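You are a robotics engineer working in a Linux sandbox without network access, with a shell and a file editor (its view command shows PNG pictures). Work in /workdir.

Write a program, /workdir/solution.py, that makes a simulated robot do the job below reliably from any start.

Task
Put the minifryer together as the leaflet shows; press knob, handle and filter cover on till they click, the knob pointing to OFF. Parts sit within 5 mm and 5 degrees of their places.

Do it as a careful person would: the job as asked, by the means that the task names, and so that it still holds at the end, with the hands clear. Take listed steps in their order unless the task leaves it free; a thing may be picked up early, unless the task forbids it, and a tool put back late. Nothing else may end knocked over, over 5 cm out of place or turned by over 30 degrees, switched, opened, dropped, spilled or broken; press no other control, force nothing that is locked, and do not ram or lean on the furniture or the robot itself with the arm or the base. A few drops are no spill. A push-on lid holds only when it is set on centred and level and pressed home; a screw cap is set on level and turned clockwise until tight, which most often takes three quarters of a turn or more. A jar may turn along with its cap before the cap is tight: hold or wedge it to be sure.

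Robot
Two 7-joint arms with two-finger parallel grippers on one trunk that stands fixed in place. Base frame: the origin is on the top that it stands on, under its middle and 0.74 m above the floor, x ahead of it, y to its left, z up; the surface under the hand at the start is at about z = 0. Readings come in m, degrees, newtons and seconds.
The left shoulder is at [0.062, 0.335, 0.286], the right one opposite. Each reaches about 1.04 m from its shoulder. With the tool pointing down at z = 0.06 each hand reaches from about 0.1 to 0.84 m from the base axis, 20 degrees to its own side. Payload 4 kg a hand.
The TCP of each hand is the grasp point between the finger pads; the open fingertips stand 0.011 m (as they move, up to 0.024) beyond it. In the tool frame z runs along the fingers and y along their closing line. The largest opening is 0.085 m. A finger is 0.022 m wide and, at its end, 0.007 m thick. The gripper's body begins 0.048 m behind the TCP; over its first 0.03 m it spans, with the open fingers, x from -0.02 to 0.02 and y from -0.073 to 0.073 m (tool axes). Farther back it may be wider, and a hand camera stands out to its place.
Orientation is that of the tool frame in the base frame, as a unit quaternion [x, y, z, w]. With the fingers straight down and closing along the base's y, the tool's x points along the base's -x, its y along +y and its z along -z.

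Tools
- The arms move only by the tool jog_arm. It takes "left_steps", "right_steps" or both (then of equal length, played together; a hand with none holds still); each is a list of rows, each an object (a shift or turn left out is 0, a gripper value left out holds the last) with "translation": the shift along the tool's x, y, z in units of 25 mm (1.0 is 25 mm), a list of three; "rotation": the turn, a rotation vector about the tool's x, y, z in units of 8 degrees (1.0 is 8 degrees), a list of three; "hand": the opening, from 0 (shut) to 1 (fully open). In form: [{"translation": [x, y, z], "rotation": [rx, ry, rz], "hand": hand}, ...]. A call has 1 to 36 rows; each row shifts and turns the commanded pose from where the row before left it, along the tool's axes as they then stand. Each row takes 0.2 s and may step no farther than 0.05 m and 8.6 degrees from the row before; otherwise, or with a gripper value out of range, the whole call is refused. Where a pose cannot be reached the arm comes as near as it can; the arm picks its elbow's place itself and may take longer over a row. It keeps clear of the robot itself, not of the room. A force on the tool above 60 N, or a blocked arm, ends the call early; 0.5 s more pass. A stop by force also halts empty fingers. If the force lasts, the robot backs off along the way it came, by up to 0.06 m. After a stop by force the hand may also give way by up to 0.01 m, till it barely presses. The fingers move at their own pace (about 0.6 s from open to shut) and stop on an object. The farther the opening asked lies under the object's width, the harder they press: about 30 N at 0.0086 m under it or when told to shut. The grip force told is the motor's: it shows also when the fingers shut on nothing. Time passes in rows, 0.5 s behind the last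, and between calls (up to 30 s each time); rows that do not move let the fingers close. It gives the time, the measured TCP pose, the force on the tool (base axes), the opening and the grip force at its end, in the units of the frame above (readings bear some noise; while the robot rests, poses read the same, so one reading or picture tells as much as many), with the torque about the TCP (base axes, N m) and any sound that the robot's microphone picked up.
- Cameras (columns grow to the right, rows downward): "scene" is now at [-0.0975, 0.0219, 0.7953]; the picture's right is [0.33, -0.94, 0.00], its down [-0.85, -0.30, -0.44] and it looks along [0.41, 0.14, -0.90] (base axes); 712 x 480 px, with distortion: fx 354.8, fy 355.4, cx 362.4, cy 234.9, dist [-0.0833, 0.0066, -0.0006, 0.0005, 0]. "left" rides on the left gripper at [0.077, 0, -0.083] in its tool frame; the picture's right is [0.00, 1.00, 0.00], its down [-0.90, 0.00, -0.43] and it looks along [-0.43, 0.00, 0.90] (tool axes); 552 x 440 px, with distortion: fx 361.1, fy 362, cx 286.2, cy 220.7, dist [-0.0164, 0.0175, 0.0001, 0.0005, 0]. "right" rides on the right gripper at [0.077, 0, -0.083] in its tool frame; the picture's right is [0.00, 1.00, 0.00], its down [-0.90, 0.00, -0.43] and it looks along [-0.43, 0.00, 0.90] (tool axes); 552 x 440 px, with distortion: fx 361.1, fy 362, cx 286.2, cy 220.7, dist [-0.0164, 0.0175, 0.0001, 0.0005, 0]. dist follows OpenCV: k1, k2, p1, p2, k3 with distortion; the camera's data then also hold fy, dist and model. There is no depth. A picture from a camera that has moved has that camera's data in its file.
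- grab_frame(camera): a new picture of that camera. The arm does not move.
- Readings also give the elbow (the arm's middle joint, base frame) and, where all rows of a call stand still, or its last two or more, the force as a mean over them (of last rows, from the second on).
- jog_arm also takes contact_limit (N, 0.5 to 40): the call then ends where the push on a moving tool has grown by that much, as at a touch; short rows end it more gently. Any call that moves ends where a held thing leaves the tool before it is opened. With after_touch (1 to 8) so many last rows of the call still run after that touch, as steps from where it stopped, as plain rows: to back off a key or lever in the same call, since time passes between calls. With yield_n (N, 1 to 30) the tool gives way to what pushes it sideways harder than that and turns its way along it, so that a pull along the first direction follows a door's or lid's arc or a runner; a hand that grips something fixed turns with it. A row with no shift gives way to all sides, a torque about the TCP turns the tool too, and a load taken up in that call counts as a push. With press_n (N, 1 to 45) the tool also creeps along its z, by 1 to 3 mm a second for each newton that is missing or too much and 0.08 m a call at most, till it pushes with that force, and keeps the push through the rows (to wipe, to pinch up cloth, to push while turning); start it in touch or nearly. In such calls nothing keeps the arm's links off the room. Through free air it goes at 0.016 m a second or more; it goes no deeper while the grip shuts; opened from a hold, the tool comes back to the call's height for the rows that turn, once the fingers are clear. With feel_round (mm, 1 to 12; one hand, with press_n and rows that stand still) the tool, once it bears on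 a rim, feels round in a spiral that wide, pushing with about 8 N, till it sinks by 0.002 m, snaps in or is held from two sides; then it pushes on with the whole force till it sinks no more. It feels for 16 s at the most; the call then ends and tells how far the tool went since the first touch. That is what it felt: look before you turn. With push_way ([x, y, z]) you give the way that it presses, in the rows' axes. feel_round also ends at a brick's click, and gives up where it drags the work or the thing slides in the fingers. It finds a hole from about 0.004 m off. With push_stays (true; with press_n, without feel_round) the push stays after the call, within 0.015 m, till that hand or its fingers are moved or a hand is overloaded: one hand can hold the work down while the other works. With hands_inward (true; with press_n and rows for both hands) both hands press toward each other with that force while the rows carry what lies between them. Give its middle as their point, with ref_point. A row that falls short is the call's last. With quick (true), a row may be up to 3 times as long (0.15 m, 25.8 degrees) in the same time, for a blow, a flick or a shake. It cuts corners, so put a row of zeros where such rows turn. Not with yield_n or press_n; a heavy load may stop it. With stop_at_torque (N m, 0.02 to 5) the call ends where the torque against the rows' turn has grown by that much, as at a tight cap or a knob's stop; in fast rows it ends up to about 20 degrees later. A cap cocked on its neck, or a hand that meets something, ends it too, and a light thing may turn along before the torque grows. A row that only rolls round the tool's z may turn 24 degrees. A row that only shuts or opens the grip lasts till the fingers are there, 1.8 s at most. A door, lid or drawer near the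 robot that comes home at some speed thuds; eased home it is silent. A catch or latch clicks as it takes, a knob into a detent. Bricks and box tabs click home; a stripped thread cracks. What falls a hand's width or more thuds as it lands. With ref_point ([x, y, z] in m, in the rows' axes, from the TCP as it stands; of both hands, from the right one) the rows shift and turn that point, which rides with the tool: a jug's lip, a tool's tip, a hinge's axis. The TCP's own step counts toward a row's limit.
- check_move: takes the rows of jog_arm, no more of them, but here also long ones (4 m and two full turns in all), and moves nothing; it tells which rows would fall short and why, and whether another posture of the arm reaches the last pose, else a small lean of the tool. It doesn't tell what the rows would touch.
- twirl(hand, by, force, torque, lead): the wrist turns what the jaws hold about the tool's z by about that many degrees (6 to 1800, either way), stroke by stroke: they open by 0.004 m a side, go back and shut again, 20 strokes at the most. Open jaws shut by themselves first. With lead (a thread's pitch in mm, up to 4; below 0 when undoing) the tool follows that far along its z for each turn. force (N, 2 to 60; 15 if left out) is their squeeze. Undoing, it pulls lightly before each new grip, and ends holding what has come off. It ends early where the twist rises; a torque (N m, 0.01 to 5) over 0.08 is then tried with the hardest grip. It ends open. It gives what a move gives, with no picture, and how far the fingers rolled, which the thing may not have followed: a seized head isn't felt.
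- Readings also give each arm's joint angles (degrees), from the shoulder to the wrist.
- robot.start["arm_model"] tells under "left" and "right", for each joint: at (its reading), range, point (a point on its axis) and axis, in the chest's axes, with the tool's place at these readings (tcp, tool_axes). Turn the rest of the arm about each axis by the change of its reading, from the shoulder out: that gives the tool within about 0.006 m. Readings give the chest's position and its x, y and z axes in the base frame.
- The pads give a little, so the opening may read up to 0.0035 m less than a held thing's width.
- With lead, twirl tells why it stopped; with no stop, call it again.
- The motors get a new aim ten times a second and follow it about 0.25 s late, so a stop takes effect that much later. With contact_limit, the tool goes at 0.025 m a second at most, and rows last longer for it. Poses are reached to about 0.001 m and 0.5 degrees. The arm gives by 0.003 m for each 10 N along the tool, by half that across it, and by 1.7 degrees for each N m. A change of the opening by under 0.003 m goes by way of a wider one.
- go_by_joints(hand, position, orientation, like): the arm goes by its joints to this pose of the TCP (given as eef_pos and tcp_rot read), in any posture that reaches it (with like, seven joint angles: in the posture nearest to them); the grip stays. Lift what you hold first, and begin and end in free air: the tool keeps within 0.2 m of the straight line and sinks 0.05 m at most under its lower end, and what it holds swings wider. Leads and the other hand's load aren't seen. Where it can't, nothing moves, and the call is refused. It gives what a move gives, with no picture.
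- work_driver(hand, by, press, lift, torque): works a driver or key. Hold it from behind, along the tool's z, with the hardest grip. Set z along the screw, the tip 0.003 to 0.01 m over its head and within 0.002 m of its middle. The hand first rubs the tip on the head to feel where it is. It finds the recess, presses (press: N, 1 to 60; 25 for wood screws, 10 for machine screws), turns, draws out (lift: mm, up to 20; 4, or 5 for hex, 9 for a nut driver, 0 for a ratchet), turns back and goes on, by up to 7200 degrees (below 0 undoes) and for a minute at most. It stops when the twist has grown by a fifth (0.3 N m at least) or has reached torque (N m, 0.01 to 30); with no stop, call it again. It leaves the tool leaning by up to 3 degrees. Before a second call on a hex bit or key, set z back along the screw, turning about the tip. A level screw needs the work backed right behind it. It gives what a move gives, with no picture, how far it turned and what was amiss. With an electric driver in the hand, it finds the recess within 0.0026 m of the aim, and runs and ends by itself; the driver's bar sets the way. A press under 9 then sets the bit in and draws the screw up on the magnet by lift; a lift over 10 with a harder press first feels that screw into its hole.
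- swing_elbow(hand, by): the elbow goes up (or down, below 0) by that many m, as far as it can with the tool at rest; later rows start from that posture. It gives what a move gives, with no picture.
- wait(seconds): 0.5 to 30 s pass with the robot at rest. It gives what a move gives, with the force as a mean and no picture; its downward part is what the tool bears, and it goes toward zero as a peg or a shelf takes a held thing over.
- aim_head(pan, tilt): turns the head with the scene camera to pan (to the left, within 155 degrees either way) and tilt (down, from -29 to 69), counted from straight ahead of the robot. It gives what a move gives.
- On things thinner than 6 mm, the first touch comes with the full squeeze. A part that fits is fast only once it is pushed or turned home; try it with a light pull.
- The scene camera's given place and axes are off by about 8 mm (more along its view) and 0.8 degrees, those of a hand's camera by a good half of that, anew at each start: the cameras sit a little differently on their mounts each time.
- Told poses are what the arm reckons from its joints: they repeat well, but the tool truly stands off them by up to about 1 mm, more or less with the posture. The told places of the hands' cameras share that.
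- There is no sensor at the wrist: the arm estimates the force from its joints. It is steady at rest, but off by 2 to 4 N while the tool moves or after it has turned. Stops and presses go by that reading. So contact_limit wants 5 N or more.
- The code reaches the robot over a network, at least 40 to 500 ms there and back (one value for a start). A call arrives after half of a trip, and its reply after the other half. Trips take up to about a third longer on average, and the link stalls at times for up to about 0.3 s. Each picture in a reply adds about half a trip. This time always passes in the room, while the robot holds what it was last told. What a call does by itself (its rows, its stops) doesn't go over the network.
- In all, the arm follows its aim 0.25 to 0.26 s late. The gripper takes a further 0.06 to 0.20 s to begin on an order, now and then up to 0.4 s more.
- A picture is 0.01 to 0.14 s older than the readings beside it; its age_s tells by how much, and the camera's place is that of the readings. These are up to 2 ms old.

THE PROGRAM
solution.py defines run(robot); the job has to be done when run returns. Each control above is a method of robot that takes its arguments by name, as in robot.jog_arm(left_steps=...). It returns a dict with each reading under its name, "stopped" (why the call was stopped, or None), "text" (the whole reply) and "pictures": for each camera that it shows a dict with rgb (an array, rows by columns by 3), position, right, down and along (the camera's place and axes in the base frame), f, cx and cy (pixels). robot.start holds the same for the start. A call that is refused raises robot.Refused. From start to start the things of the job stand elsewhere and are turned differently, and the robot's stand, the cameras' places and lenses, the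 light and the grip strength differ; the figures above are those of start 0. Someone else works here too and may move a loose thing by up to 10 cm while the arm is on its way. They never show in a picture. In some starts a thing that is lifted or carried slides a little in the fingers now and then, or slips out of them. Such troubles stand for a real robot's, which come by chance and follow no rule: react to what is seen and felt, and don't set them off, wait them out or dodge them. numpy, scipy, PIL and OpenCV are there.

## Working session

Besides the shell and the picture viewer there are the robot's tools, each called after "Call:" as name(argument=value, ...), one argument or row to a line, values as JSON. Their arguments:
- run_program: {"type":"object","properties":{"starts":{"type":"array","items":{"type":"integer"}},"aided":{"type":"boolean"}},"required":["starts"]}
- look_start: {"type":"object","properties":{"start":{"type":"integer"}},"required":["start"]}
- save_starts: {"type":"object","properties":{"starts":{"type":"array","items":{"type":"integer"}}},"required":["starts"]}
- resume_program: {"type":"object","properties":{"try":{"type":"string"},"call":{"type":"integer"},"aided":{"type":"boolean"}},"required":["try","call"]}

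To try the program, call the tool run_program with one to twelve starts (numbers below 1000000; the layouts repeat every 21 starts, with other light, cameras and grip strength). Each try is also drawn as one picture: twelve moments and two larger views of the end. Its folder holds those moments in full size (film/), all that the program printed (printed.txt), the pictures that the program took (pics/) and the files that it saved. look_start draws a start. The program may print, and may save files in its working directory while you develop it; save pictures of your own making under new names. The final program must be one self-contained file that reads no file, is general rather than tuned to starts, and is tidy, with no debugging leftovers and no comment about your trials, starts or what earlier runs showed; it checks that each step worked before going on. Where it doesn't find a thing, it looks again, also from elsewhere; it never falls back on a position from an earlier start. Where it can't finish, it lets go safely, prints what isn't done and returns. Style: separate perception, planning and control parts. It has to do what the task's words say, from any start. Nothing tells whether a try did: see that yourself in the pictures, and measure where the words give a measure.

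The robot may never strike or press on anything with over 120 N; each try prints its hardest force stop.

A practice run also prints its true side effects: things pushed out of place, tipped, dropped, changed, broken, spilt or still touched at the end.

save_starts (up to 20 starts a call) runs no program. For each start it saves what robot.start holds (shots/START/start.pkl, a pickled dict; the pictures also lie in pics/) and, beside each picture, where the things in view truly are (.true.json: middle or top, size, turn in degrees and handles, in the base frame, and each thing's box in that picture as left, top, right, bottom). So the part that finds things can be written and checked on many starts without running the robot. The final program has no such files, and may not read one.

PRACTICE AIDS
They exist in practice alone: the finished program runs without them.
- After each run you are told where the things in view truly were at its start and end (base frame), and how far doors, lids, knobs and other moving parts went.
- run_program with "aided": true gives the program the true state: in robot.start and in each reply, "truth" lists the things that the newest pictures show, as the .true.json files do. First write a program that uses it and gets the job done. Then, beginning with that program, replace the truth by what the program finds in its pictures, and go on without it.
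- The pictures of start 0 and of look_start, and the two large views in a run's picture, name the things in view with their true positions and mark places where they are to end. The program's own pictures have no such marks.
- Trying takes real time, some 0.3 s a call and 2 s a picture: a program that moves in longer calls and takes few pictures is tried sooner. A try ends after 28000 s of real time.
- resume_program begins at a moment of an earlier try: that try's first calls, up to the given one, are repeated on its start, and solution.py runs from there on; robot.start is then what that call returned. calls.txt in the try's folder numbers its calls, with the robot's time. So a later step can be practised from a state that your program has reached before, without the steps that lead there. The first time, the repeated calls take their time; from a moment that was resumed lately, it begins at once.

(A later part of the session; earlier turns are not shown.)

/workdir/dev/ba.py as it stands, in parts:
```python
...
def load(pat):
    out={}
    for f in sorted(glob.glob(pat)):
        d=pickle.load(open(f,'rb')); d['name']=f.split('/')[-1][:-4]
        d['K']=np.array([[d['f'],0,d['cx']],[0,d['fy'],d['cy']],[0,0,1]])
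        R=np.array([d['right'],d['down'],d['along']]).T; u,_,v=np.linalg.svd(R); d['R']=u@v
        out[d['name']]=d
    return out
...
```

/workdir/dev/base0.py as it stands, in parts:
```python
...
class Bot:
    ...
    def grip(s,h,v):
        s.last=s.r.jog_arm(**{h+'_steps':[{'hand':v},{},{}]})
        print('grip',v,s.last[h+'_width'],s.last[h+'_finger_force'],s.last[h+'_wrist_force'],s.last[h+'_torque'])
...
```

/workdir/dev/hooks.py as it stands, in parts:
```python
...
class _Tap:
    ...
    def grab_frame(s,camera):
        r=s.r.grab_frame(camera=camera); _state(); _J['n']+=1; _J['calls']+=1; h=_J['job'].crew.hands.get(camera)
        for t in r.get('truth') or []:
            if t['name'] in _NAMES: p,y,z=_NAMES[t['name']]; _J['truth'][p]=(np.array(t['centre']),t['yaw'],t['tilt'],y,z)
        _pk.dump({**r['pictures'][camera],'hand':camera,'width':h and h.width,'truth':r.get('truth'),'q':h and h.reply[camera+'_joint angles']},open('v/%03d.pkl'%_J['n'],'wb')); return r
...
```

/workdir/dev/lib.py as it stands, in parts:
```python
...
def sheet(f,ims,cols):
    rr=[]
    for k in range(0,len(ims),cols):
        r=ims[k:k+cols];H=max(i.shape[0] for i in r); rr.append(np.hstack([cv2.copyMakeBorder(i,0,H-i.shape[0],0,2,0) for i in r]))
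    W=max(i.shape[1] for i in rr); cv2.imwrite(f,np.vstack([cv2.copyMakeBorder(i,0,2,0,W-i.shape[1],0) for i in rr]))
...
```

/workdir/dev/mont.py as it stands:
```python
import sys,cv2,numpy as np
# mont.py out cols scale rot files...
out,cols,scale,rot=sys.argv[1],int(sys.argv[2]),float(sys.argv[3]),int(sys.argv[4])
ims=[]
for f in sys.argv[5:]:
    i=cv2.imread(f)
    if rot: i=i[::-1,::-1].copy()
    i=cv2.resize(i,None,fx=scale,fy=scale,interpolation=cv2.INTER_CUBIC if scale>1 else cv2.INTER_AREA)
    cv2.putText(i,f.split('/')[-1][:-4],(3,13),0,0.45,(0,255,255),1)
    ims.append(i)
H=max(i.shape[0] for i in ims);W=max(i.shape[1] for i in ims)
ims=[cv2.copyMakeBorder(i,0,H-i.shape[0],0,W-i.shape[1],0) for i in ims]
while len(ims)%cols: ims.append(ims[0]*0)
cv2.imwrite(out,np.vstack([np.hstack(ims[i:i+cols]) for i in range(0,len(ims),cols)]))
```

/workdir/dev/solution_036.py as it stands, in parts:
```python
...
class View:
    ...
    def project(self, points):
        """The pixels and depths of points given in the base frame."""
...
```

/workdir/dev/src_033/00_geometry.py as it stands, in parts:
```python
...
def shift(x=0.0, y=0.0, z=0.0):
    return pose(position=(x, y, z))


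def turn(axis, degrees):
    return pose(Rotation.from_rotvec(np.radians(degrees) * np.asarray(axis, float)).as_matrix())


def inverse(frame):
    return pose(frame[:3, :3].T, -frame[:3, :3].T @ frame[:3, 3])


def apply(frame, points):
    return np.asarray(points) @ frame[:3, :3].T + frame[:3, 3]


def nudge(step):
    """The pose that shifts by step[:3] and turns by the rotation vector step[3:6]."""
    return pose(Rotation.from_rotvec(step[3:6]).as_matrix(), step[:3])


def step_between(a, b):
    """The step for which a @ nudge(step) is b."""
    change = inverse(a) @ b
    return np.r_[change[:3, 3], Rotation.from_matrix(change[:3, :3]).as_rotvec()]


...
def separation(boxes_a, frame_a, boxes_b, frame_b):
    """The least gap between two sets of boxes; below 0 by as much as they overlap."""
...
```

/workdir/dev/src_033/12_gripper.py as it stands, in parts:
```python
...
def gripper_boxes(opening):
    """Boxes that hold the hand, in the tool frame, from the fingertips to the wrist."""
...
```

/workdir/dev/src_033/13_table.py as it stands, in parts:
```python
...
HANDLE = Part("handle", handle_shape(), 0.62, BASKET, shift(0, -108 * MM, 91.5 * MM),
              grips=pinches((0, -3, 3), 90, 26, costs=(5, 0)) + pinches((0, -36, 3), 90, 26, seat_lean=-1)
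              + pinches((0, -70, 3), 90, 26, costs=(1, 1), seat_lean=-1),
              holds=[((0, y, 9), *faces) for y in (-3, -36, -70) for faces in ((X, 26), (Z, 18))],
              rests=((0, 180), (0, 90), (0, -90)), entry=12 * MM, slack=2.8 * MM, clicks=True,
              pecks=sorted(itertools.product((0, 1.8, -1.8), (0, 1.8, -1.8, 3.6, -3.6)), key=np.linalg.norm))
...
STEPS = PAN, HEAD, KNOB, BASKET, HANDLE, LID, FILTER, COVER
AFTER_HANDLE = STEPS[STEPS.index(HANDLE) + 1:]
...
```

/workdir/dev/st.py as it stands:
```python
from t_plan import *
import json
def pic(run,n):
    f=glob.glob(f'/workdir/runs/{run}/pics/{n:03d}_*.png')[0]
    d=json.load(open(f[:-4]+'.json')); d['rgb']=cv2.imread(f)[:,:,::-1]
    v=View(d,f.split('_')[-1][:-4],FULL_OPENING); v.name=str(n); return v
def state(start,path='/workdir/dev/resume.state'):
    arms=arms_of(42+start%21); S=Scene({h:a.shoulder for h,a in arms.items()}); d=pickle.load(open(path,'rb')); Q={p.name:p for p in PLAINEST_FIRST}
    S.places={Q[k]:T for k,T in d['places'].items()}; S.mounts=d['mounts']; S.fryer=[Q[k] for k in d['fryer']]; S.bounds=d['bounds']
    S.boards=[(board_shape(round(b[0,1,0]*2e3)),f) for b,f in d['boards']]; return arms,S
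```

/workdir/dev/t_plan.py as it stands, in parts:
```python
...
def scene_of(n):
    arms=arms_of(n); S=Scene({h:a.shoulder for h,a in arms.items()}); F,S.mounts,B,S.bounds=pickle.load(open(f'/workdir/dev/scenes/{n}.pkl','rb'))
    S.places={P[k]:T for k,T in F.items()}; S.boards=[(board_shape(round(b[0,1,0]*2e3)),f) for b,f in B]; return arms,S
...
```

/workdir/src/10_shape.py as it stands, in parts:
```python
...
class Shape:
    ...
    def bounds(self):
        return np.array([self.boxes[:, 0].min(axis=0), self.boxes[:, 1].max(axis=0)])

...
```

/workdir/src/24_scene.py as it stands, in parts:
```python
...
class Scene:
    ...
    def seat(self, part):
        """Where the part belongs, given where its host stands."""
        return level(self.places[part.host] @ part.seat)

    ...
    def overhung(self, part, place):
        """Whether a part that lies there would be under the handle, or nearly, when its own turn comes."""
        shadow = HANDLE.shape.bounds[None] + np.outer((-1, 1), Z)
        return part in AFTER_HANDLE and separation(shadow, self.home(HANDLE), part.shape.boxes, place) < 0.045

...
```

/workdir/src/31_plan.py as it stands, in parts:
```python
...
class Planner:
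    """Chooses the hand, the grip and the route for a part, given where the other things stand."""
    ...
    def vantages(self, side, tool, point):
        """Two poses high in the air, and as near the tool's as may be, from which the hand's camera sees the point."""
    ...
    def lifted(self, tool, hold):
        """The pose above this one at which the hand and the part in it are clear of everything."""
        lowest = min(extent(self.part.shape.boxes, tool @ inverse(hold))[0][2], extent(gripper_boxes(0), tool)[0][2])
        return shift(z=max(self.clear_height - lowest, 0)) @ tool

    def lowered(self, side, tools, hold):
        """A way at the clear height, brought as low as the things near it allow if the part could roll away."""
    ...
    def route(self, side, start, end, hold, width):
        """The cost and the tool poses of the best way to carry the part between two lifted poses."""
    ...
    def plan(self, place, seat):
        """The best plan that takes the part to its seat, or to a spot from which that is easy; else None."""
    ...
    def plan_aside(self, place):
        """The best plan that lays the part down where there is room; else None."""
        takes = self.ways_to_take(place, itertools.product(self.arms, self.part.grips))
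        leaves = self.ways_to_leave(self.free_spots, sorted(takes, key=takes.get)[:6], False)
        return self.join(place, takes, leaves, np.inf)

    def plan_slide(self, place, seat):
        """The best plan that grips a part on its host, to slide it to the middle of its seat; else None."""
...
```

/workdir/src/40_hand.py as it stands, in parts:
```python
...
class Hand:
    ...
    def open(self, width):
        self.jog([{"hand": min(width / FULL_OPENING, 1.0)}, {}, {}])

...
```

View /tmp/s.png

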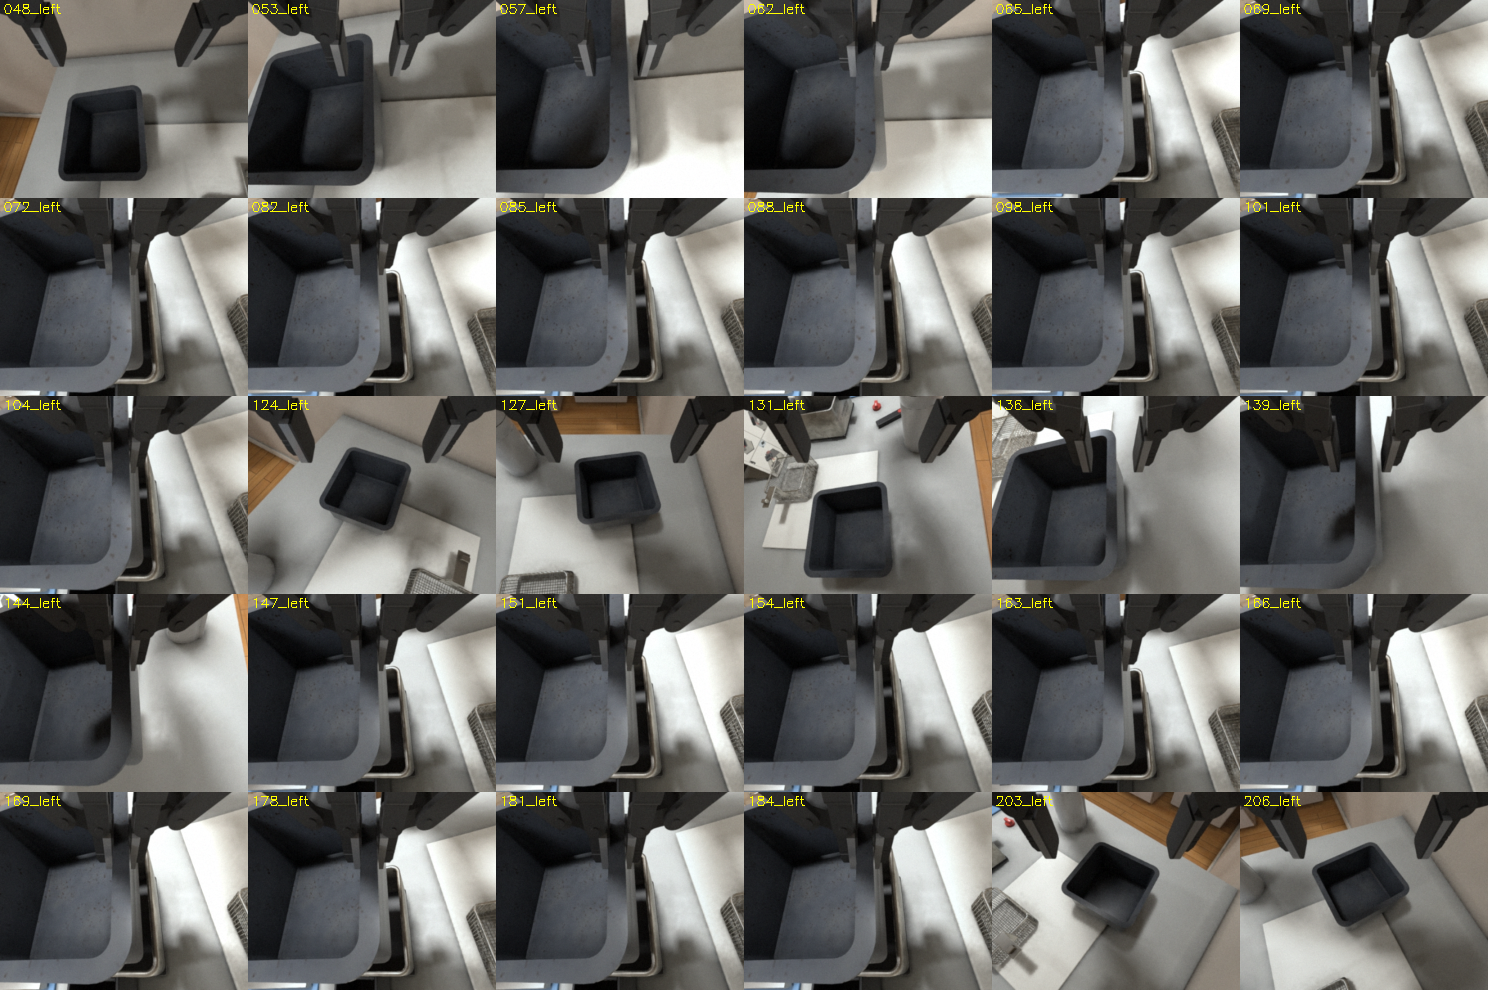

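```bash
cd /workdir/runs/037_start144/pics; python /workdir/dev/mont.py /tmp/s.png 6 0.45 1 $(ls *.png | sed -n '44,73p'); cd ../film; python /workdir/dev/mont.py /tmp/s2.png 2 1 0 03* 04* 05* 06*; cd /workdir/dev; cat > tmp.py <<'E'
from st import *
run='037_start144'
for f in sorted(glob.glob(f'/workdir/runs/{run}/pics/*.png'))[13:73]:
    n=int(f.split('/')[-1][:3]); v=pic(run,n); T=v.tool
    print(n,(T[:3,3]*1000).round(1),'z',T[:3,2].round(2),'x',T[:3,0].round(2))
E
python tmp.py
```

```text
48 [290.6 637.9 309.2] z [-0.28 -0.04 -0.96] x [ 0.14 -0.99  0.  ]
53 [290.1 639.3 168.8] z [-0.29 -0.05 -0.96] x [ 0.15 -0.99  0.  ]
57 [269.4 637.  102.4] z [-0.29 -0.05 -0.96] x [ 0.15 -0.99  0.  ]
62 [268.7 637.2 281.2] z [-0.28 -0.05 -0.96] x [ 0.14 -0.99  0.01]
65 [396.6 284.7 278.2] z [ 0.   -0.31 -0.95] x [1. 0. 0.]
69 [394.3 283.5 243.7] z [ 0.   -0.32 -0.95] x [ 1.   -0.01  0.  ]
72 [395.1 284.2 224.4] z [-0.01 -0.31 -0.95] x [ 1.   -0.01 -0.  ]
82 [393.3 284.6 277.6] z [ 0.   -0.31 -0.95] x [ 1. -0.  0.]
85 [395.1 283.6 244. ] z [-0.   -0.32 -0.95] x [ 1.   -0.01 -0.  ]
88 [395.4 283.8 224.1] z [ 0.   -0.32 -0.95] x [ 1. -0.  0.]
98 [394.7 284.3 277.8] z [-0.   -0.31 -0.95] x [ 1.   -0.01  0.  ]
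101 [395.  284.4 243.9] z [ 0.   -0.32 -0.95] x [ 1. -0.  0.]
104 [394.3 284.3 224.1] z [ 0.   -0.32 -0.95] x [ 1. -0.  0.]
124 [244.7 538.5 339.5] z [-0. -0. -1.] x [ 0.5  -0.87  0.  ]
127 [295.4 625.3 339.5] z [-0. -0. -1.] x [ 1. -0. -0.]
131 [ 98.4 609.1 309.7] z [ 0.29  0.04 -0.95] x [-0.15  0.99 -0.  ]
136 [ 98.5 609.6 169. ] z [ 0.28  0.05 -0.96] x [-0.16  0.99  0.  ]
139 [120.9 612.5 102.3] z [ 0.28  0.05 -0.96] x [-0.16  0.99  0.  ]
144 [119.7 610.4 283.1] z [ 0.29  0.04 -0.96] x [-0.16  0.99 -0.  ]
147 [395.3 284.3 277.3] z [-0.01 -0.31 -0.95] x [ 1.   -0.01 -0.  ]
151 [396.  283.5 243.6] z [-0.01 -0.31 -0.95] x [ 1.   -0.01 -0.  ]
154 [395.2 283.4 224.2] z [-0.   -0.32 -0.95] x [ 1. -0. -0.]
163 [394.1 285.1 280. ] z [-0.01 -0.3  -0.95] x [ 1.   -0.01 -0.01]
166 [395.5 283.6 244. ] z [ 0.   -0.32 -0.95] x [1. 0. 0.]
169 [396.  283.8 223.4] z [-0.01 -0.31 -0.95] x [ 1.   -0.01 -0.01]
178 [395.9 285.6 280. ] z [-0.01 -0.31 -0.95] x [ 1.   -0.01 -0.01]
181 [395.6 283.4 244.2] z [-0.01 -0.32 -0.95] x [ 1.   -0.01 -0.  ]
184 [395.7 284.5 224.2] z [-0.   -0.32 -0.95] x [ 1. -0. -0.]
203 [273.9 689.3 339.3] z [-0.  0. -1.] x [ 0.76  0.65 -0.  ]
206 [291.7 589.9 339.7] z [-0.  0. -1.] x [ 0.94 -0.34 -0.  ]
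210 [291.3 640.1 309.9] z [-0.28 -0.05 -0.96] x [-0.16  0.99 -0.  ]
215 [293.4 640.9 168.5] z [-0.29 -0.05 -0.96] x [-0.16  0.99 -0.  ]
218 [272.8 637.8 101.8] z [-0.29 -0.05 -0.96] x [-0.16  0.99 -0.  ]
222 [272.4 636.9 279.8] z [-0.3  -0.04 -0.95] x [-0.16  0.99  0.  ]
226 [393.5 129.4 279.1] z [ 0.    0.31 -0.95] x [ 1.   -0.01 -0.  ]
229 [393.9 129.2 244.5] z [ 0.01  0.3  -0.95] x [ 1.   -0.01  0.01]
232 [394.3 129.6 224.4] z [ 0.    0.31 -0.95] x [ 1.   -0.01 -0.  ]
243 [394.2 125.  214.5] z [ 0.    0.01 -1.  ] x [ 1. -0.  0.]
247 [457.9 228.  339.8] z [-0. -0. -1.] x [ 0.94  0.34 -0.  ]
250 [445.7 162.2 339.5] z [ 0. -0. -1.] x [ 0.77 -0.64  0.  ]
264 [394.3 203.1 214.3] z [ 0.   -0.01 -1.  ] x [ 1.   -0.01  0.  ]
268 [462.7 205.4 339.3] z [-0. -0. -1.] x [ 1. -0. -0.]
271 [428.6 147.1 339. ] z [ 0.  0. -1.] x [ 0.5  -0.86 -0.  ]
275 [ 434.9 -170.5  309.2] z [ 0.02 -0.17 -0.98] x [ 0.09 -0.98  0.17]
280 [ 469.9 -212.5  214.1] z [ 0.02 -0.18 -0.98] x [ 0.08 -0.98  0.18]
283 [ 471.4 -224.5  144.9] z [ 0.02 -0.18 -0.98] x [ 0.08 -0.98  0.18]
287 [ 471.6 -223.2  282.1] z [ 0.02 -0.17 -0.98] x [ 0.08 -0.98  0.18]
291 [506.  199.8 282.9] z [-0.    0.18 -0.98] x [0.02 0.98 0.18]
294 [507.8 202.6 285.3] z [ 0.02  0.08 -1.  ] x [-0.    1.    0.08]
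297 [506.8 200.5 265.1] z [ 0.01  0.08 -1.  ] x [-0.    1.    0.08]
300 [507.6 202.1 263.8] z [ 0.01  0.08 -1.  ] x [-0.    1.    0.08]
305 [507.2 202.7 283.9] z [ 0.02  0.09 -1.  ] x [0.01 1.   0.09]
308 [507.3 204.7 284.9] z [ 0.02  0.08 -1.  ] x [-0.02  1.    0.08]
311 [507.2 202.3 264.4] z [ 0.01  0.08 -1.  ] x [-0.    1.    0.08]
319 [508.6 201.1 283.8] z [ 0.01  0.09 -1.  ] x [-0.03  1.    0.09]
322 [507.8 201.4 285.4] z [ 0.02  0.08 -1.  ] x [0.01 1.   0.08]
325 [507.2 199.9 265.1] z [ 0.01  0.08 -1.  ] x [0.01 1.   0.08]
328 [508.3 202.5 264.9] z [ 0.02  0.09 -1.  ] x [0.   1.   0.09]
345 [ 415.  -185.1  323.8] z [ 0.12 -0.13 -0.98] x [-0.99 -0.01 -0.12]
349 [498.6 -86.2 320.4] z [ 0.11 -0.13 -0.99] x [-0.16  0.98 -0.15]
```

View /tmp/s.png

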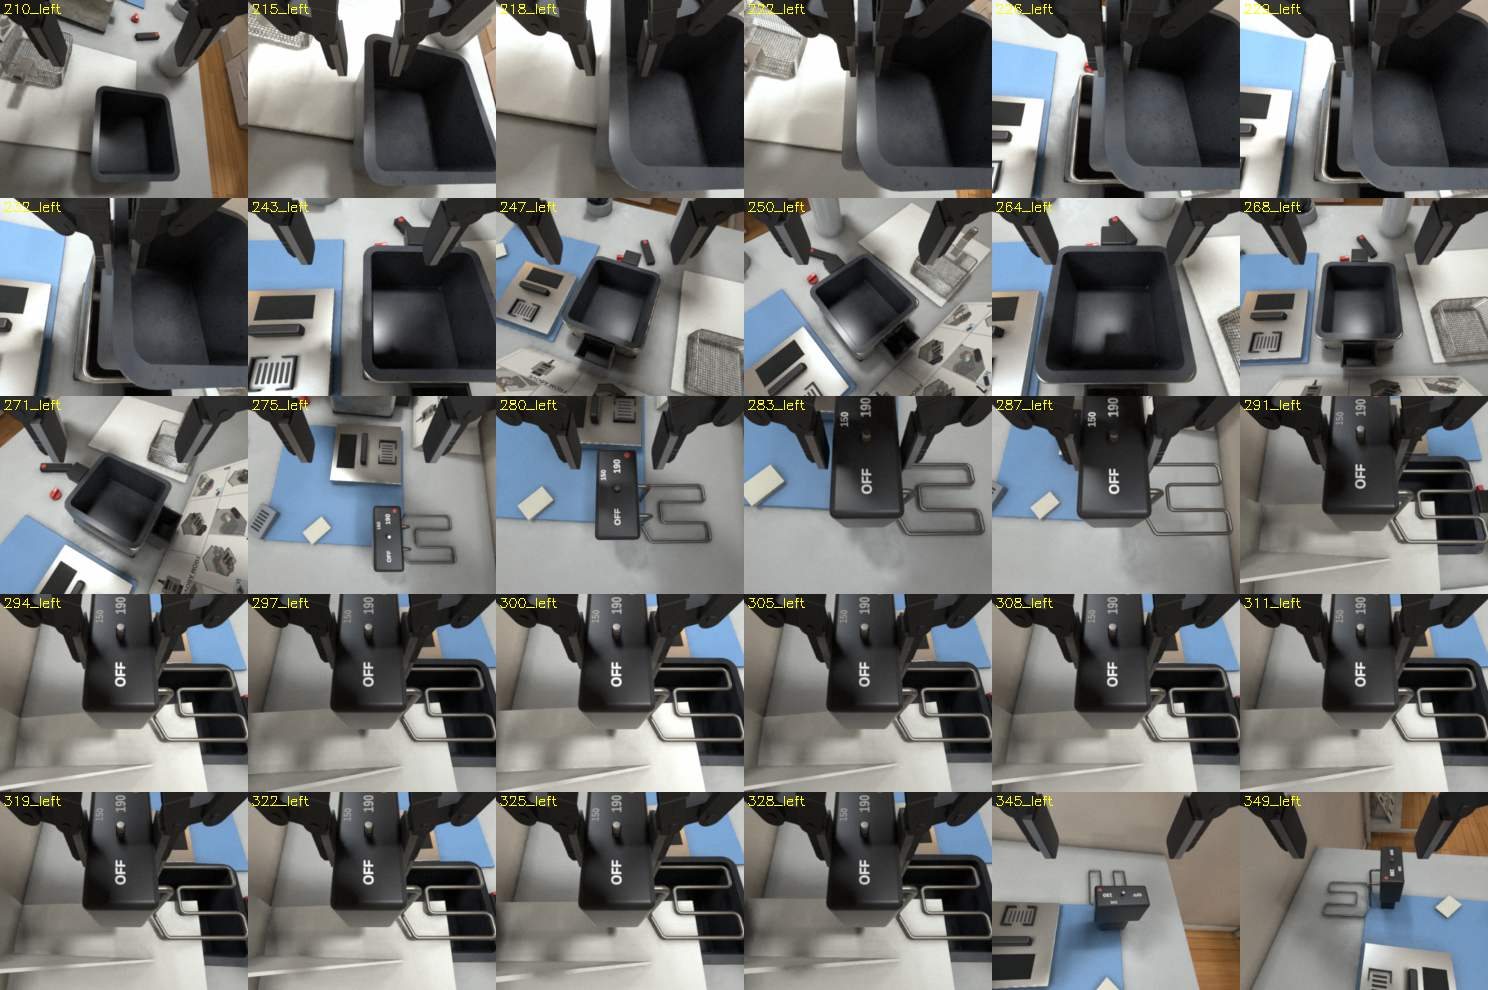

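View /tmp/s2.png

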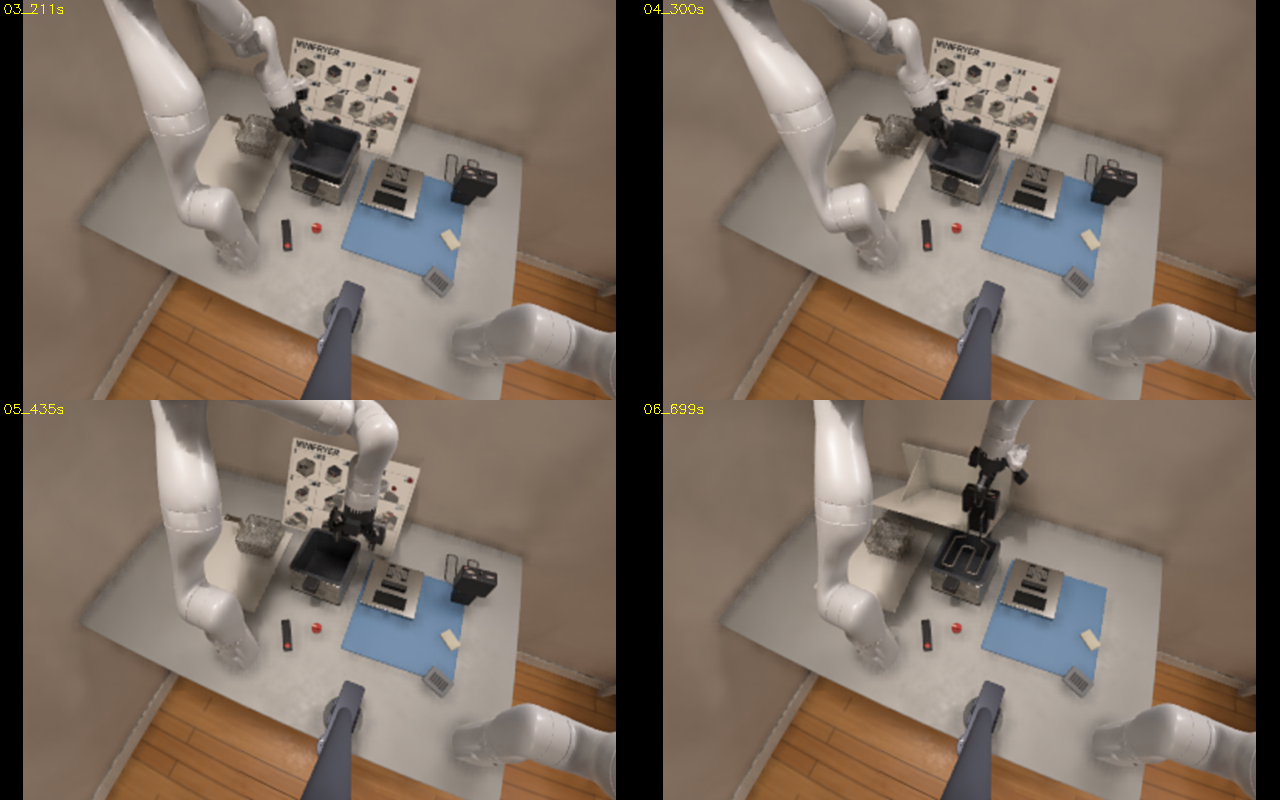

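```bash
cd /workdir; diff <(cat dev/src_033/31_plan.py) src/31_plan.py | grep -n trespass; python - <<'E'
import json,glob
for n in range(21):
    for f in glob.glob(f'/workdir/shots/{n}/pics/*scene*.true.json')[:1]:
        d=json.load(open(f)); d=d if isinstance(d,list) else d.get('things',d)
        L=[t for t in d if 'leaflet' in t['name']]; H=[t for t in d if 'housing' in t['name']]; C=[t for t in d if 'head' in t['name']]
        print(n,[(t['centre'],t['size'],t['yaw']) for t in L],[(t['centre'][:2],t['yaw']) for t in H+C])
E
cat > solution.py <<'E'
def run(robot):
    print(robot.start["text"])
    robot.wait(seconds=0.5)
    robot.grab_frame(camera="left")
E
```

```text
0 [([0.65, 0.193, 0.133], [0.42, 0.193, 0.265], -89.0)] [([0.4, 0.184], -90.0), ([0.561, -0.297], 98.0)]
1 [([0.647, 0.028, 0.133], [0.42, 0.193, 0.265], -91.0)] [([0.362, 0.025], -92.0), ([0.188, -0.482], -78.0)]
2 [([0.65, 0.36, 0.133], [0.42, 0.193, 0.265], -90.0)] [([0.382, 0.205], -87.0), ([0.52, -0.298], 9.0)]
3 [([0.649, 0.207, 0.133], [0.42, 0.193, 0.265], -90.0)] [([0.4, 0.234], -90.0), ([0.438, -0.285], 143.0)]
4 [([0.648, 0.125, 0.133], [0.42, 0.193, 0.265], -89.0)] [([0.195, 0.13], 86.0), ([0.461, -0.311], -78.0)]
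5 [([0.645, 0.234, 0.133], [0.42, 0.193, 0.265], -90.0)] [([0.311, 0.213], -94.0), ([0.498, -0.24], -32.0)]
6 [([0.653, 0.218, 0.133], [0.42, 0.193, 0.265], -90.0)] [([0.39, 0.231], -96.0), ([0.61, -0.216], 101.0)]
7 [([0.65, 0.145, 0.133], [0.42, 0.193, 0.265], -90.0)] [([0.392, 0.118], -95.0), ([0.489, -0.317], 12.0)]
8 [([0.645, 0.234, 0.133], [0.42, 0.193, 0.265], -90.0)] [([0.387, 0.25], -86.0), ([0.507, -0.207], 89.0)]
9 [([0.643, 0.266, 0.133], [0.42, 0.193, 0.265], -90.0)] [([0.385, 0.242], -87.0), ([0.429, -0.219], 55.0)]
10 [([0.645, -0.166, 0.133], [0.42, 0.193, 0.265], -90.0)] [([0.385, -0.164], -96.0), ([0.407, -0.569], 86.0)]
11 [([0.645, -0.166, 0.133], [0.42, 0.193, 0.265], -90.0)] [([0.393, -0.155], -84.0), ([0.461, -0.62], 2.0)]
12 [([0.645, 0.184, 0.133], [0.42, 0.193, 0.265], -90.0)] [([0.377, 0.185], -95.0), ([0.5, -0.348], -26.0)]
13 [([0.645, 0.234, 0.133], [0.42, 0.193, 0.265], -90.0)] [([0.352, 0.245], -77.0), ([0.562, -0.231], 92.0)]
14 [([0.65, 0.263, 0.133], [0.42, 0.193, 0.265], -91.0)] [([0.358, 0.221], -91.0), ([0.495, -0.266], 72.0)]
15 [([0.645, 0.234, 0.133], [0.42, 0.193, 0.265], -90.0)] [([0.319, 0.224], 75.0), ([0.348, -0.263], 3.0)]
16 [([0.648, 0.229, 0.133], [0.42, 0.193, 0.265], -91.0)] [([0.383, 0.24], -85.0), ([0.534, -0.312], -5.0)]
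17 [([0.597, 0.226, 0.133], [0.42, 0.193, 0.265], -90.0)] [([0.35, 0.234], -90.0), ([0.385, -0.258], -75.0)]
18 [([0.645, 0.234, 0.133], [0.42, 0.193, 0.265], -90.0)] [([0.4, 0.206], -91.0), ([0.548, -0.222], 95.0)]
19 [([0.645, 0.234, 0.133], [0.42, 0.193, 0.265], -90.0)] [([0.381, 0.236], -88.0), ([0.389, -0.324], 50.0)]
20 [([0.647, 0.12, 0.133], [0.42, 0.193, 0.265], -89.0)] [([0.246, 0.142], -92.0), ([0.518, -0.373], 2.0)]
```

Call:
resume_program(
  try="037_start144",
  call=75,
)

```text
start 144: the program ran to its end; ended at 195 s after 2 calls; force stops 0; side effects: minifryer is still touched; minifryer pan is still touched; picture: runs/038_start144/film.png
truly, at the start (base frame, m): minifryer housing middle [0.4, 0.207, 0.062], turned -91.0 degrees; oil pan middle [0.194, 0.624, 0.058], turned -172.0 degrees; control head middle [0.548, -0.221, 0.085], turned 95.0 degrees; small fry basket middle [0.438, 0.499, 0.06], turned -176.0 degrees; minifryer lid middle [0.421, -0.015, 0.034], turned -88.0 degrees; grease filter middle [0.32, -0.223, 0.013], turned -133.0 degrees; heat knob middle [0.21, 0.161, 0.011], turned -83.0 degrees; basket handle middle [0.155, 0.234, 0.009], turned 120.0 degrees; filter cover middle [0.184, -0.213, 0.014], turned -112.0 degrees; blue prep board middle [0.354, -0.087, 0.004], turned -88.0 degrees; minifryer leaflet middle [0.645, 0.234, 0.133], turned -90.0 degrees
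truly, at the end (base frame, m): minifryer housing middle [0.4, 0.207, 0.062], turned -91.0 degrees; oil pan middle [0.396, 0.211, 0.092], turned -91.0 degrees; control head middle [0.548, -0.221, 0.085], turned 95.0 degrees; small fry basket middle [0.438, 0.499, 0.06], turned -176.0 degrees; minifryer lid middle [0.421, -0.015, 0.034], turned -88.0 degrees; grease filter middle [0.32, -0.223, 0.013], turned -133.0 degrees; heat knob middle [0.21, 0.161, 0.011], turned -83.0 degrees; basket handle middle [0.155, 0.234, 0.009], turned 120.0 degrees; filter cover middle [0.184, -0.213, 0.014], turned -112.0 degrees; minifryer leaflet middle [0.645, 0.234, 0.133], turned -90.0 degrees; white prep board middle [0.341, 0.523, 0.004], turned -86.0 degrees; blue prep board middle [0.354, -0.087, 0.004], turned -88.0 degrees
t: 193.7
left_eef_pos: [0.3965, 0.2868, 0.1413]
left_tcp_rot: [1.0, -0.006, 0.002, 0.004]
left_wrist_force: [-1.4, -2.3, -0.7]
left_torque: [0.11, -0.07, 0.09]
left_width: 0.0103
left_finger_force: 39.6
left_joint angles: [8.6, 17.8, 2.3, 120.7, -1.6, 41.3, -4.5]
left_elbow: [0.1882, 0.316, 0.686]
right_eef_pos: [0.3301, -0.3298, 0.7598]
right_tcp_rot: [0.907, 0.001, 0.422, 0.001]
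right_wrist_force: [4.0, -2.5, 0.9]
right_torque: [-0.13, 0.47, 0.07]
right_width: 0.0851
right_finger_force: 0.1
right_joint angles: [-1.2, -17.3, -0.1, 47.5, -0.7, 99.9, 0.7]
right_elbow: [-0.065, -0.3331, 0.688]
left joints allow a turn about the tool's z of: [260.0, -250.0]
chest position: [-0.0001, 0.0, 0.2861]
chest axes: [[1.0, 0.0, 0.0], [0.0, 1.0, 0.0], [0.0, 0.0, 1.0]]
head pan, tilt: [21.7, 61.0]
stopped in row 7 (left hand): the force on the tool changed by as much as was asked; the commanded pose now lies on the row's line, as far along as the tool got
```

```bash
cd /workdir; cp dev/solution_036.py solution.py; cd dev; cat surv.py; cat t_survey.py; cat > tmp.py <<'E'
from st import *
run='037_start144'
ims=[]
for n in (6,9,13,17,21,27,30,34,38,42):
    v=pic(run,n); im=v.rgb[:,:,::-1].copy()
    for x0,x1,c in ((0.5485,0.683,(0,255,0)),(0.5485,0.7415,(255,0,0))):
        q=np.array([[x0,.024,0],[x0,.444,0],[x1,.444,.265],[x1,.024,.265],[x0,.024,0]])
        for a,b in zip(q,q[1:]):
            px,d=v.project(np.linspace(a,b,30))
            for p in px[d>0.02]: cv2.circle(im,tuple(int(k) for k in p),1,c,-1)
    ims.append(cv2.resize(im[::-1,::-1],None,fx=.55,fy=.55,interpolation=cv2.INTER_AREA))
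sheet('/tmp/s.png',ims,5)
E
python tmp.py
```

```text
import sys; sys.path.insert(0,'/workdir/dev')
from lib import *
NAMES={'housing':('minifryer housing',-4.5,62),'pan':('oil pan',0,50),'head':('control head',76.5,77),'basket':('small fry basket',28.5,52),'lid':('minifryer lid',0,26),'filter':('grease filter',0,4.5),'knob':('heat knob',0,11),'handle':('basket handle',36.5,9),'cover':('filter cover',0,6.5)}
SH={k:globals()[k+'_shape']() for k in NAMES}
def truth_poses(tr,T=None,tilt=None):
    T={} if T is None else T; tilt={} if tilt is None else tilt
    for t in tr or []:
        for k,(n,y,z) in NAMES.items():
            if t['name']==n: T[k]=shift(*t['centre'])@turn(Z,t['yaw'])@shift(0,y*MM,-z*MM); tilt[k]=t['tilt']
    return T,tilt
def centre(k,T): return apply(T,np.array([0,-NAMES[k][1],NAMES[k][2]])*MM)
def load_survey(n):
    d=glob.glob(f'/workdir/runs/01[456]_start{n}')[0]
    V=list(loadv(d+'/v/[lr]*.pkl').values()); T={};tilt={}
    for v in V: truth_poses(v.d['truth'],T,tilt)
    return V,T,tilt
from t_plan import *
out={}
for n in (list(map(int,sys.argv[1:])) or range(42,63)):
    V,T,tilt=load_survey(n); arms=arms_of(n); t0=time.time()
    S=Scene({h:a.shoulder for h,a in arms.items()}); S.survey(V); line=''
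    for k,p in P.items():
        if p not in S.places: line+=' MISSING '+k; continue
        f=nearest_twin(p,S.places[p],T[k]); e=np.linalg.norm(centre(k,f)-centre(k,T[k]))*1e3; a=wrap(yaw_of(f)-yaw_of(T[k])); t=tilt_of(f)-tilt[k]
        if e>3 or abs(a)>3 or abs(t)>2.5: line+=' %s %.1f %.0f %.1f'%(k,e,a,t)
    M=pickle.load(open('survey_fit.pkl','rb'))[n][1]; line+=' dM %.1f'%max(np.abs(M[h]-S.mounts[h])[:3].max()*1e3 for h in M)
    print(n%21,round(time.time()-t0),len(S.boards),line)
    out[n]=({k:S.places[p] for k,p in P.items() if p in S.places},S.mounts,[(s.boxes,f) for s,f in S.boards],S.bounds)
for n in out: pickle.dump(out[n],open(f'/workdir/dev/scenes/{n}.pkl','wb'))
```

View /tmp/s.png

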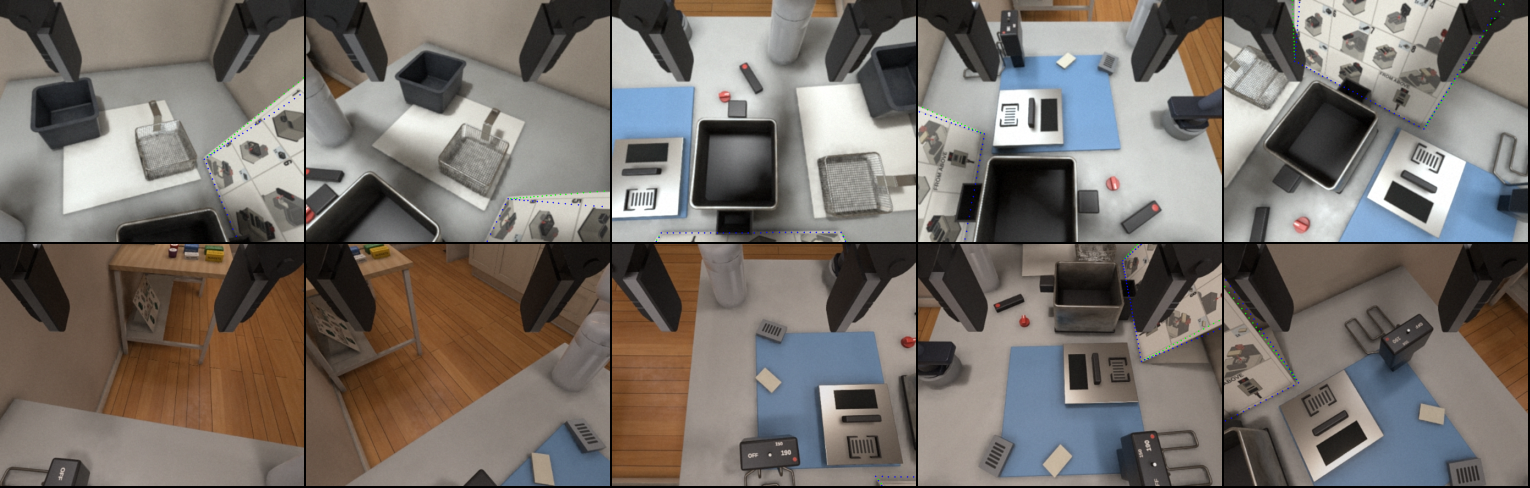

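```bash
cd /workdir/dev; cat > t_leaf.py <<'E'
# clearance of the planned carries to the true leaflet
from t_plan import *
import json
def true_leaflet(n):
    d=json.load(open(glob.glob(f'/workdir/shots/{n%21}/pics/*scene*.true.json')[0])); d=d if isinstance(d,list) else d.get('things',d)
    t=[t for t in d if 'leaflet' in t['name']][0]
    return shift(*t['centre'][:2])@turn(Z,t['yaw'])@shift(y=-.0965)
SHEET=np.array([[[-.21,0,0],[.21,.003,.297]]])
if __name__=='__main__':
  for n in (list(map(int,sys.argv[1:])) or range(42,63)):
    arms,S=scene_of(n); line=''; L=true_leaflet(n); t0=time.time()
    if 'leaflet_shape' in globals(): S.leaflets=[(leaflet_shape(),L)]
    L=L@turn(X,-27)
    for p in STEPS:
        line+=' |'
        for q in AFTER_HANDLE if p is HANDLE else ():
            if S.overhung(q,S.places[q]):
                r=Planner(arms,q,S,defaultdict(float)).plan_aside(S.places[q])
                if r: S.places[q]=r.goal
        for _ in range(3):
            pl=Planner(arms,p,S,defaultdict(float)); r=pl.plan(S.places[p],S.seat(p))
            if not r: line+=' NONE'; break
            g=r.grip; ends=[pl.lifted(t,g.hold) for t in (S.places[p]@g.take,r.goal@g.hold)]
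            T=pl.lowered(r.side,pl.route(r.side,*ends,g.hold,g.width)[1],g.hold)
            T=[S.places[p]@g.take]+T+[r.goal@g.leave]
            D=[a@nudge(step_between(a,b)*i/4) for a,b in zip(T,T[1:]) for i in range(5)]
            c=min(min(separation(gripper_boxes(g.width),t,SHEET,L),separation(p.shape.boxes,t@inverse(g.hold),SHEET,L)) for t in D)
            line+=' %s %4.1f %3.0f%s'%(r.side[0],r.cost,c*1e3,'!' if c<.02 else ' ')
            if r.seats: break
            S.places[p]=r.goal; line+='>'
        S.places[p]=S.seat(p); pl=Planner(arms,p,S,defaultdict(float))
        if r and len(pl.vantages(r.side,r.goal@r.grip.leave,apply(S.seat(p),p.shape.bounds[1]*Z)))<2: line+=' NOV'
        if p.slack<1 and not pl.plan_slide(S.places[p],S.seat(p)): line+=' NOS'
        S.fryer.append(p)
    print('%2d %2.0f'%(n%21,time.time()-t0),line,flush=True)
E
export OMP_NUM_THREADS=1 OPENBLAS_NUM_THREADS=1; (python t_leaf.py $(seq 42 52) > /tmp/l1.txt 2>&1 & python t_leaf.py $(seq 53 62) > /tmp/l2.txt 2>&1; wait); cat /tmp/l1.txt /tmp/l2.txt | tee /tmp/leaf_before.txt
python mont.py /tmp/s.png 7 0.34 0 $(for d in ../runs/033_* ../runs/036_* ../runs/037_*; do ls $d/film/11_*; done)
```

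```text
 0 11  | l  1.2  81  | r  0.8  38  | l  0.2 103  | l  0.2  40  | r  0.1 259  | l  0.1  36  | l  0.5  92  | l  1.7 136 
 1 13  | r  1.4 113  | r  0.2  68  | r  0.5  13! | l  0.2  46  | r  0.2 253  | l  0.1  56  | l  0.4 144  | l  0.1 166 
 2 15  | l  5.5  94  | r  1.4  52  | l  0.1 117  | l  0.1  49  | l  7.1 211  | l  0.1 130  | r  0.7 156  | l  0.1 127 
 3 11  | l  1.3  78  | r  2.8  38  | l  0.1 102  | l  0.1  30  | l  8.1 150 > l  0.5 112  | l  0.1  39  | l  0.2 113  | r  1.6 135 
 4 12  | l  4.6 245  | r  0.2 100  | l  0.1 251  | l  0.1  94  | r  4.0 114  | l  0.2  33  | l  0.1 337  | l  0.2 257 
 5 16  | l  6.1 161  | r  0.5  74  | r  8.5 190 > l  0.2  99  | l  0.5  94  | l  7.5 141 > r  0.5 167  | l  0.1  29  | r  0.2 188  | l  0.7 209 
 6 11  | l  2.0  89  | r  1.6  47  | l  0.1 113  | l  0.1  62  | r  4.0 226  | l  0.1  36  | r  0.5 151  | l  0.1 122 
 7 18  | l  2.1  85  | r  0.2  44  | l  1.1  82  | l  0.1  35  | r  7.0 123 > r  0.5 153  | l  0.1  34  | l  0.1 121  | l  0.5 141 
 8 13  | l  3.3  86  | l  1.3   0! | r  1.6  64  | l  0.1  42  | l  6.2 134 > l  0.6 215  | l  0.1  29  | r  3.1 147  | l  0.1 118 
 9 11  | l  1.4  87  | l  0.2  43  | l  0.2 108  | l  0.1  34  | r  0.5 276  | l  0.1  57  | l  0.5  98  | l  0.2 118 
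10 11  | l  1.3  84  | r  0.2  44  | r  0.6  51  | l  0.1  64  | r  0.2 128  | r  0.1  29  | l  0.5 146  | r  3.6 141 
11 14  | r  1.2  78  | r  0.1  38  | l  1.5 103  | l  0.1  34  | l  0.1 259  | r  0.1  29  | r  1.9 141  | r 10.5 162 > r  0.2 113 
12 12  | l  4.5  95  | r  0.5  38  | l  0.5  95  | l  0.1  32  | l  8.6 123 > r  1.8 151  | l  0.1  29  | l  0.3 130  | l  0.2 128 
13 15  | l  1.6 103  | l  1.7  52  | l  0.2 126  | l  0.1  24  | l  4.9  95 > l  0.2 111  | l  0.1 102  | l  0.1 152  | l  0.5 150 
14 13  | l  4.8 120  | r  0.7  74  | l  0.1 139  | l  0.1  54  | l  3.1 181  | l  0.1  46  | l  0.2 150  | r  0.4 148 
15 15  | l  4.3 140  | r  0.1 110  | l  1.5 224  | l  0.1  53  | l  5.3 170 > r  0.3  86  | r  0.5  38  | l  0.1  32  | l  0.1 258 
16 10  | l  3.1  91  | l  3.3  15! | l  0.2  31  | l  0.1  66  | r  0.3 203  | l  0.1 123  | l  0.1 126  | l  1.0 103 
17 16  | l  1.3  76  | r  0.9  35  | l  0.5  98  | l  0.1  31  | l  6.8 109 > l  0.4 190  | l  0.1  40  | r  0.6  91  | l  0.5  88 
18 14  | l  1.3  75  | l  1.2  34  | l  1.1  97  | l  0.1  38  | r  5.3 283 > l  0.2 254  | l  0.1  42  | l  0.1 109  | l  0.6  86 
19 12  | l  1.3  91  | l  0.8  49  | l  0.4 112  | l  0.1  71  | r  1.7 248  | l  0.1 126  | r  0.4 153  | l  0.5 102 
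20 11  | l  4.2 189  | r  0.1  78  | l  0.1 235  | l  0.2  35  | l  1.2 204  | l  0.1  32  | l  0.3 246  | r  0.8 151 
```

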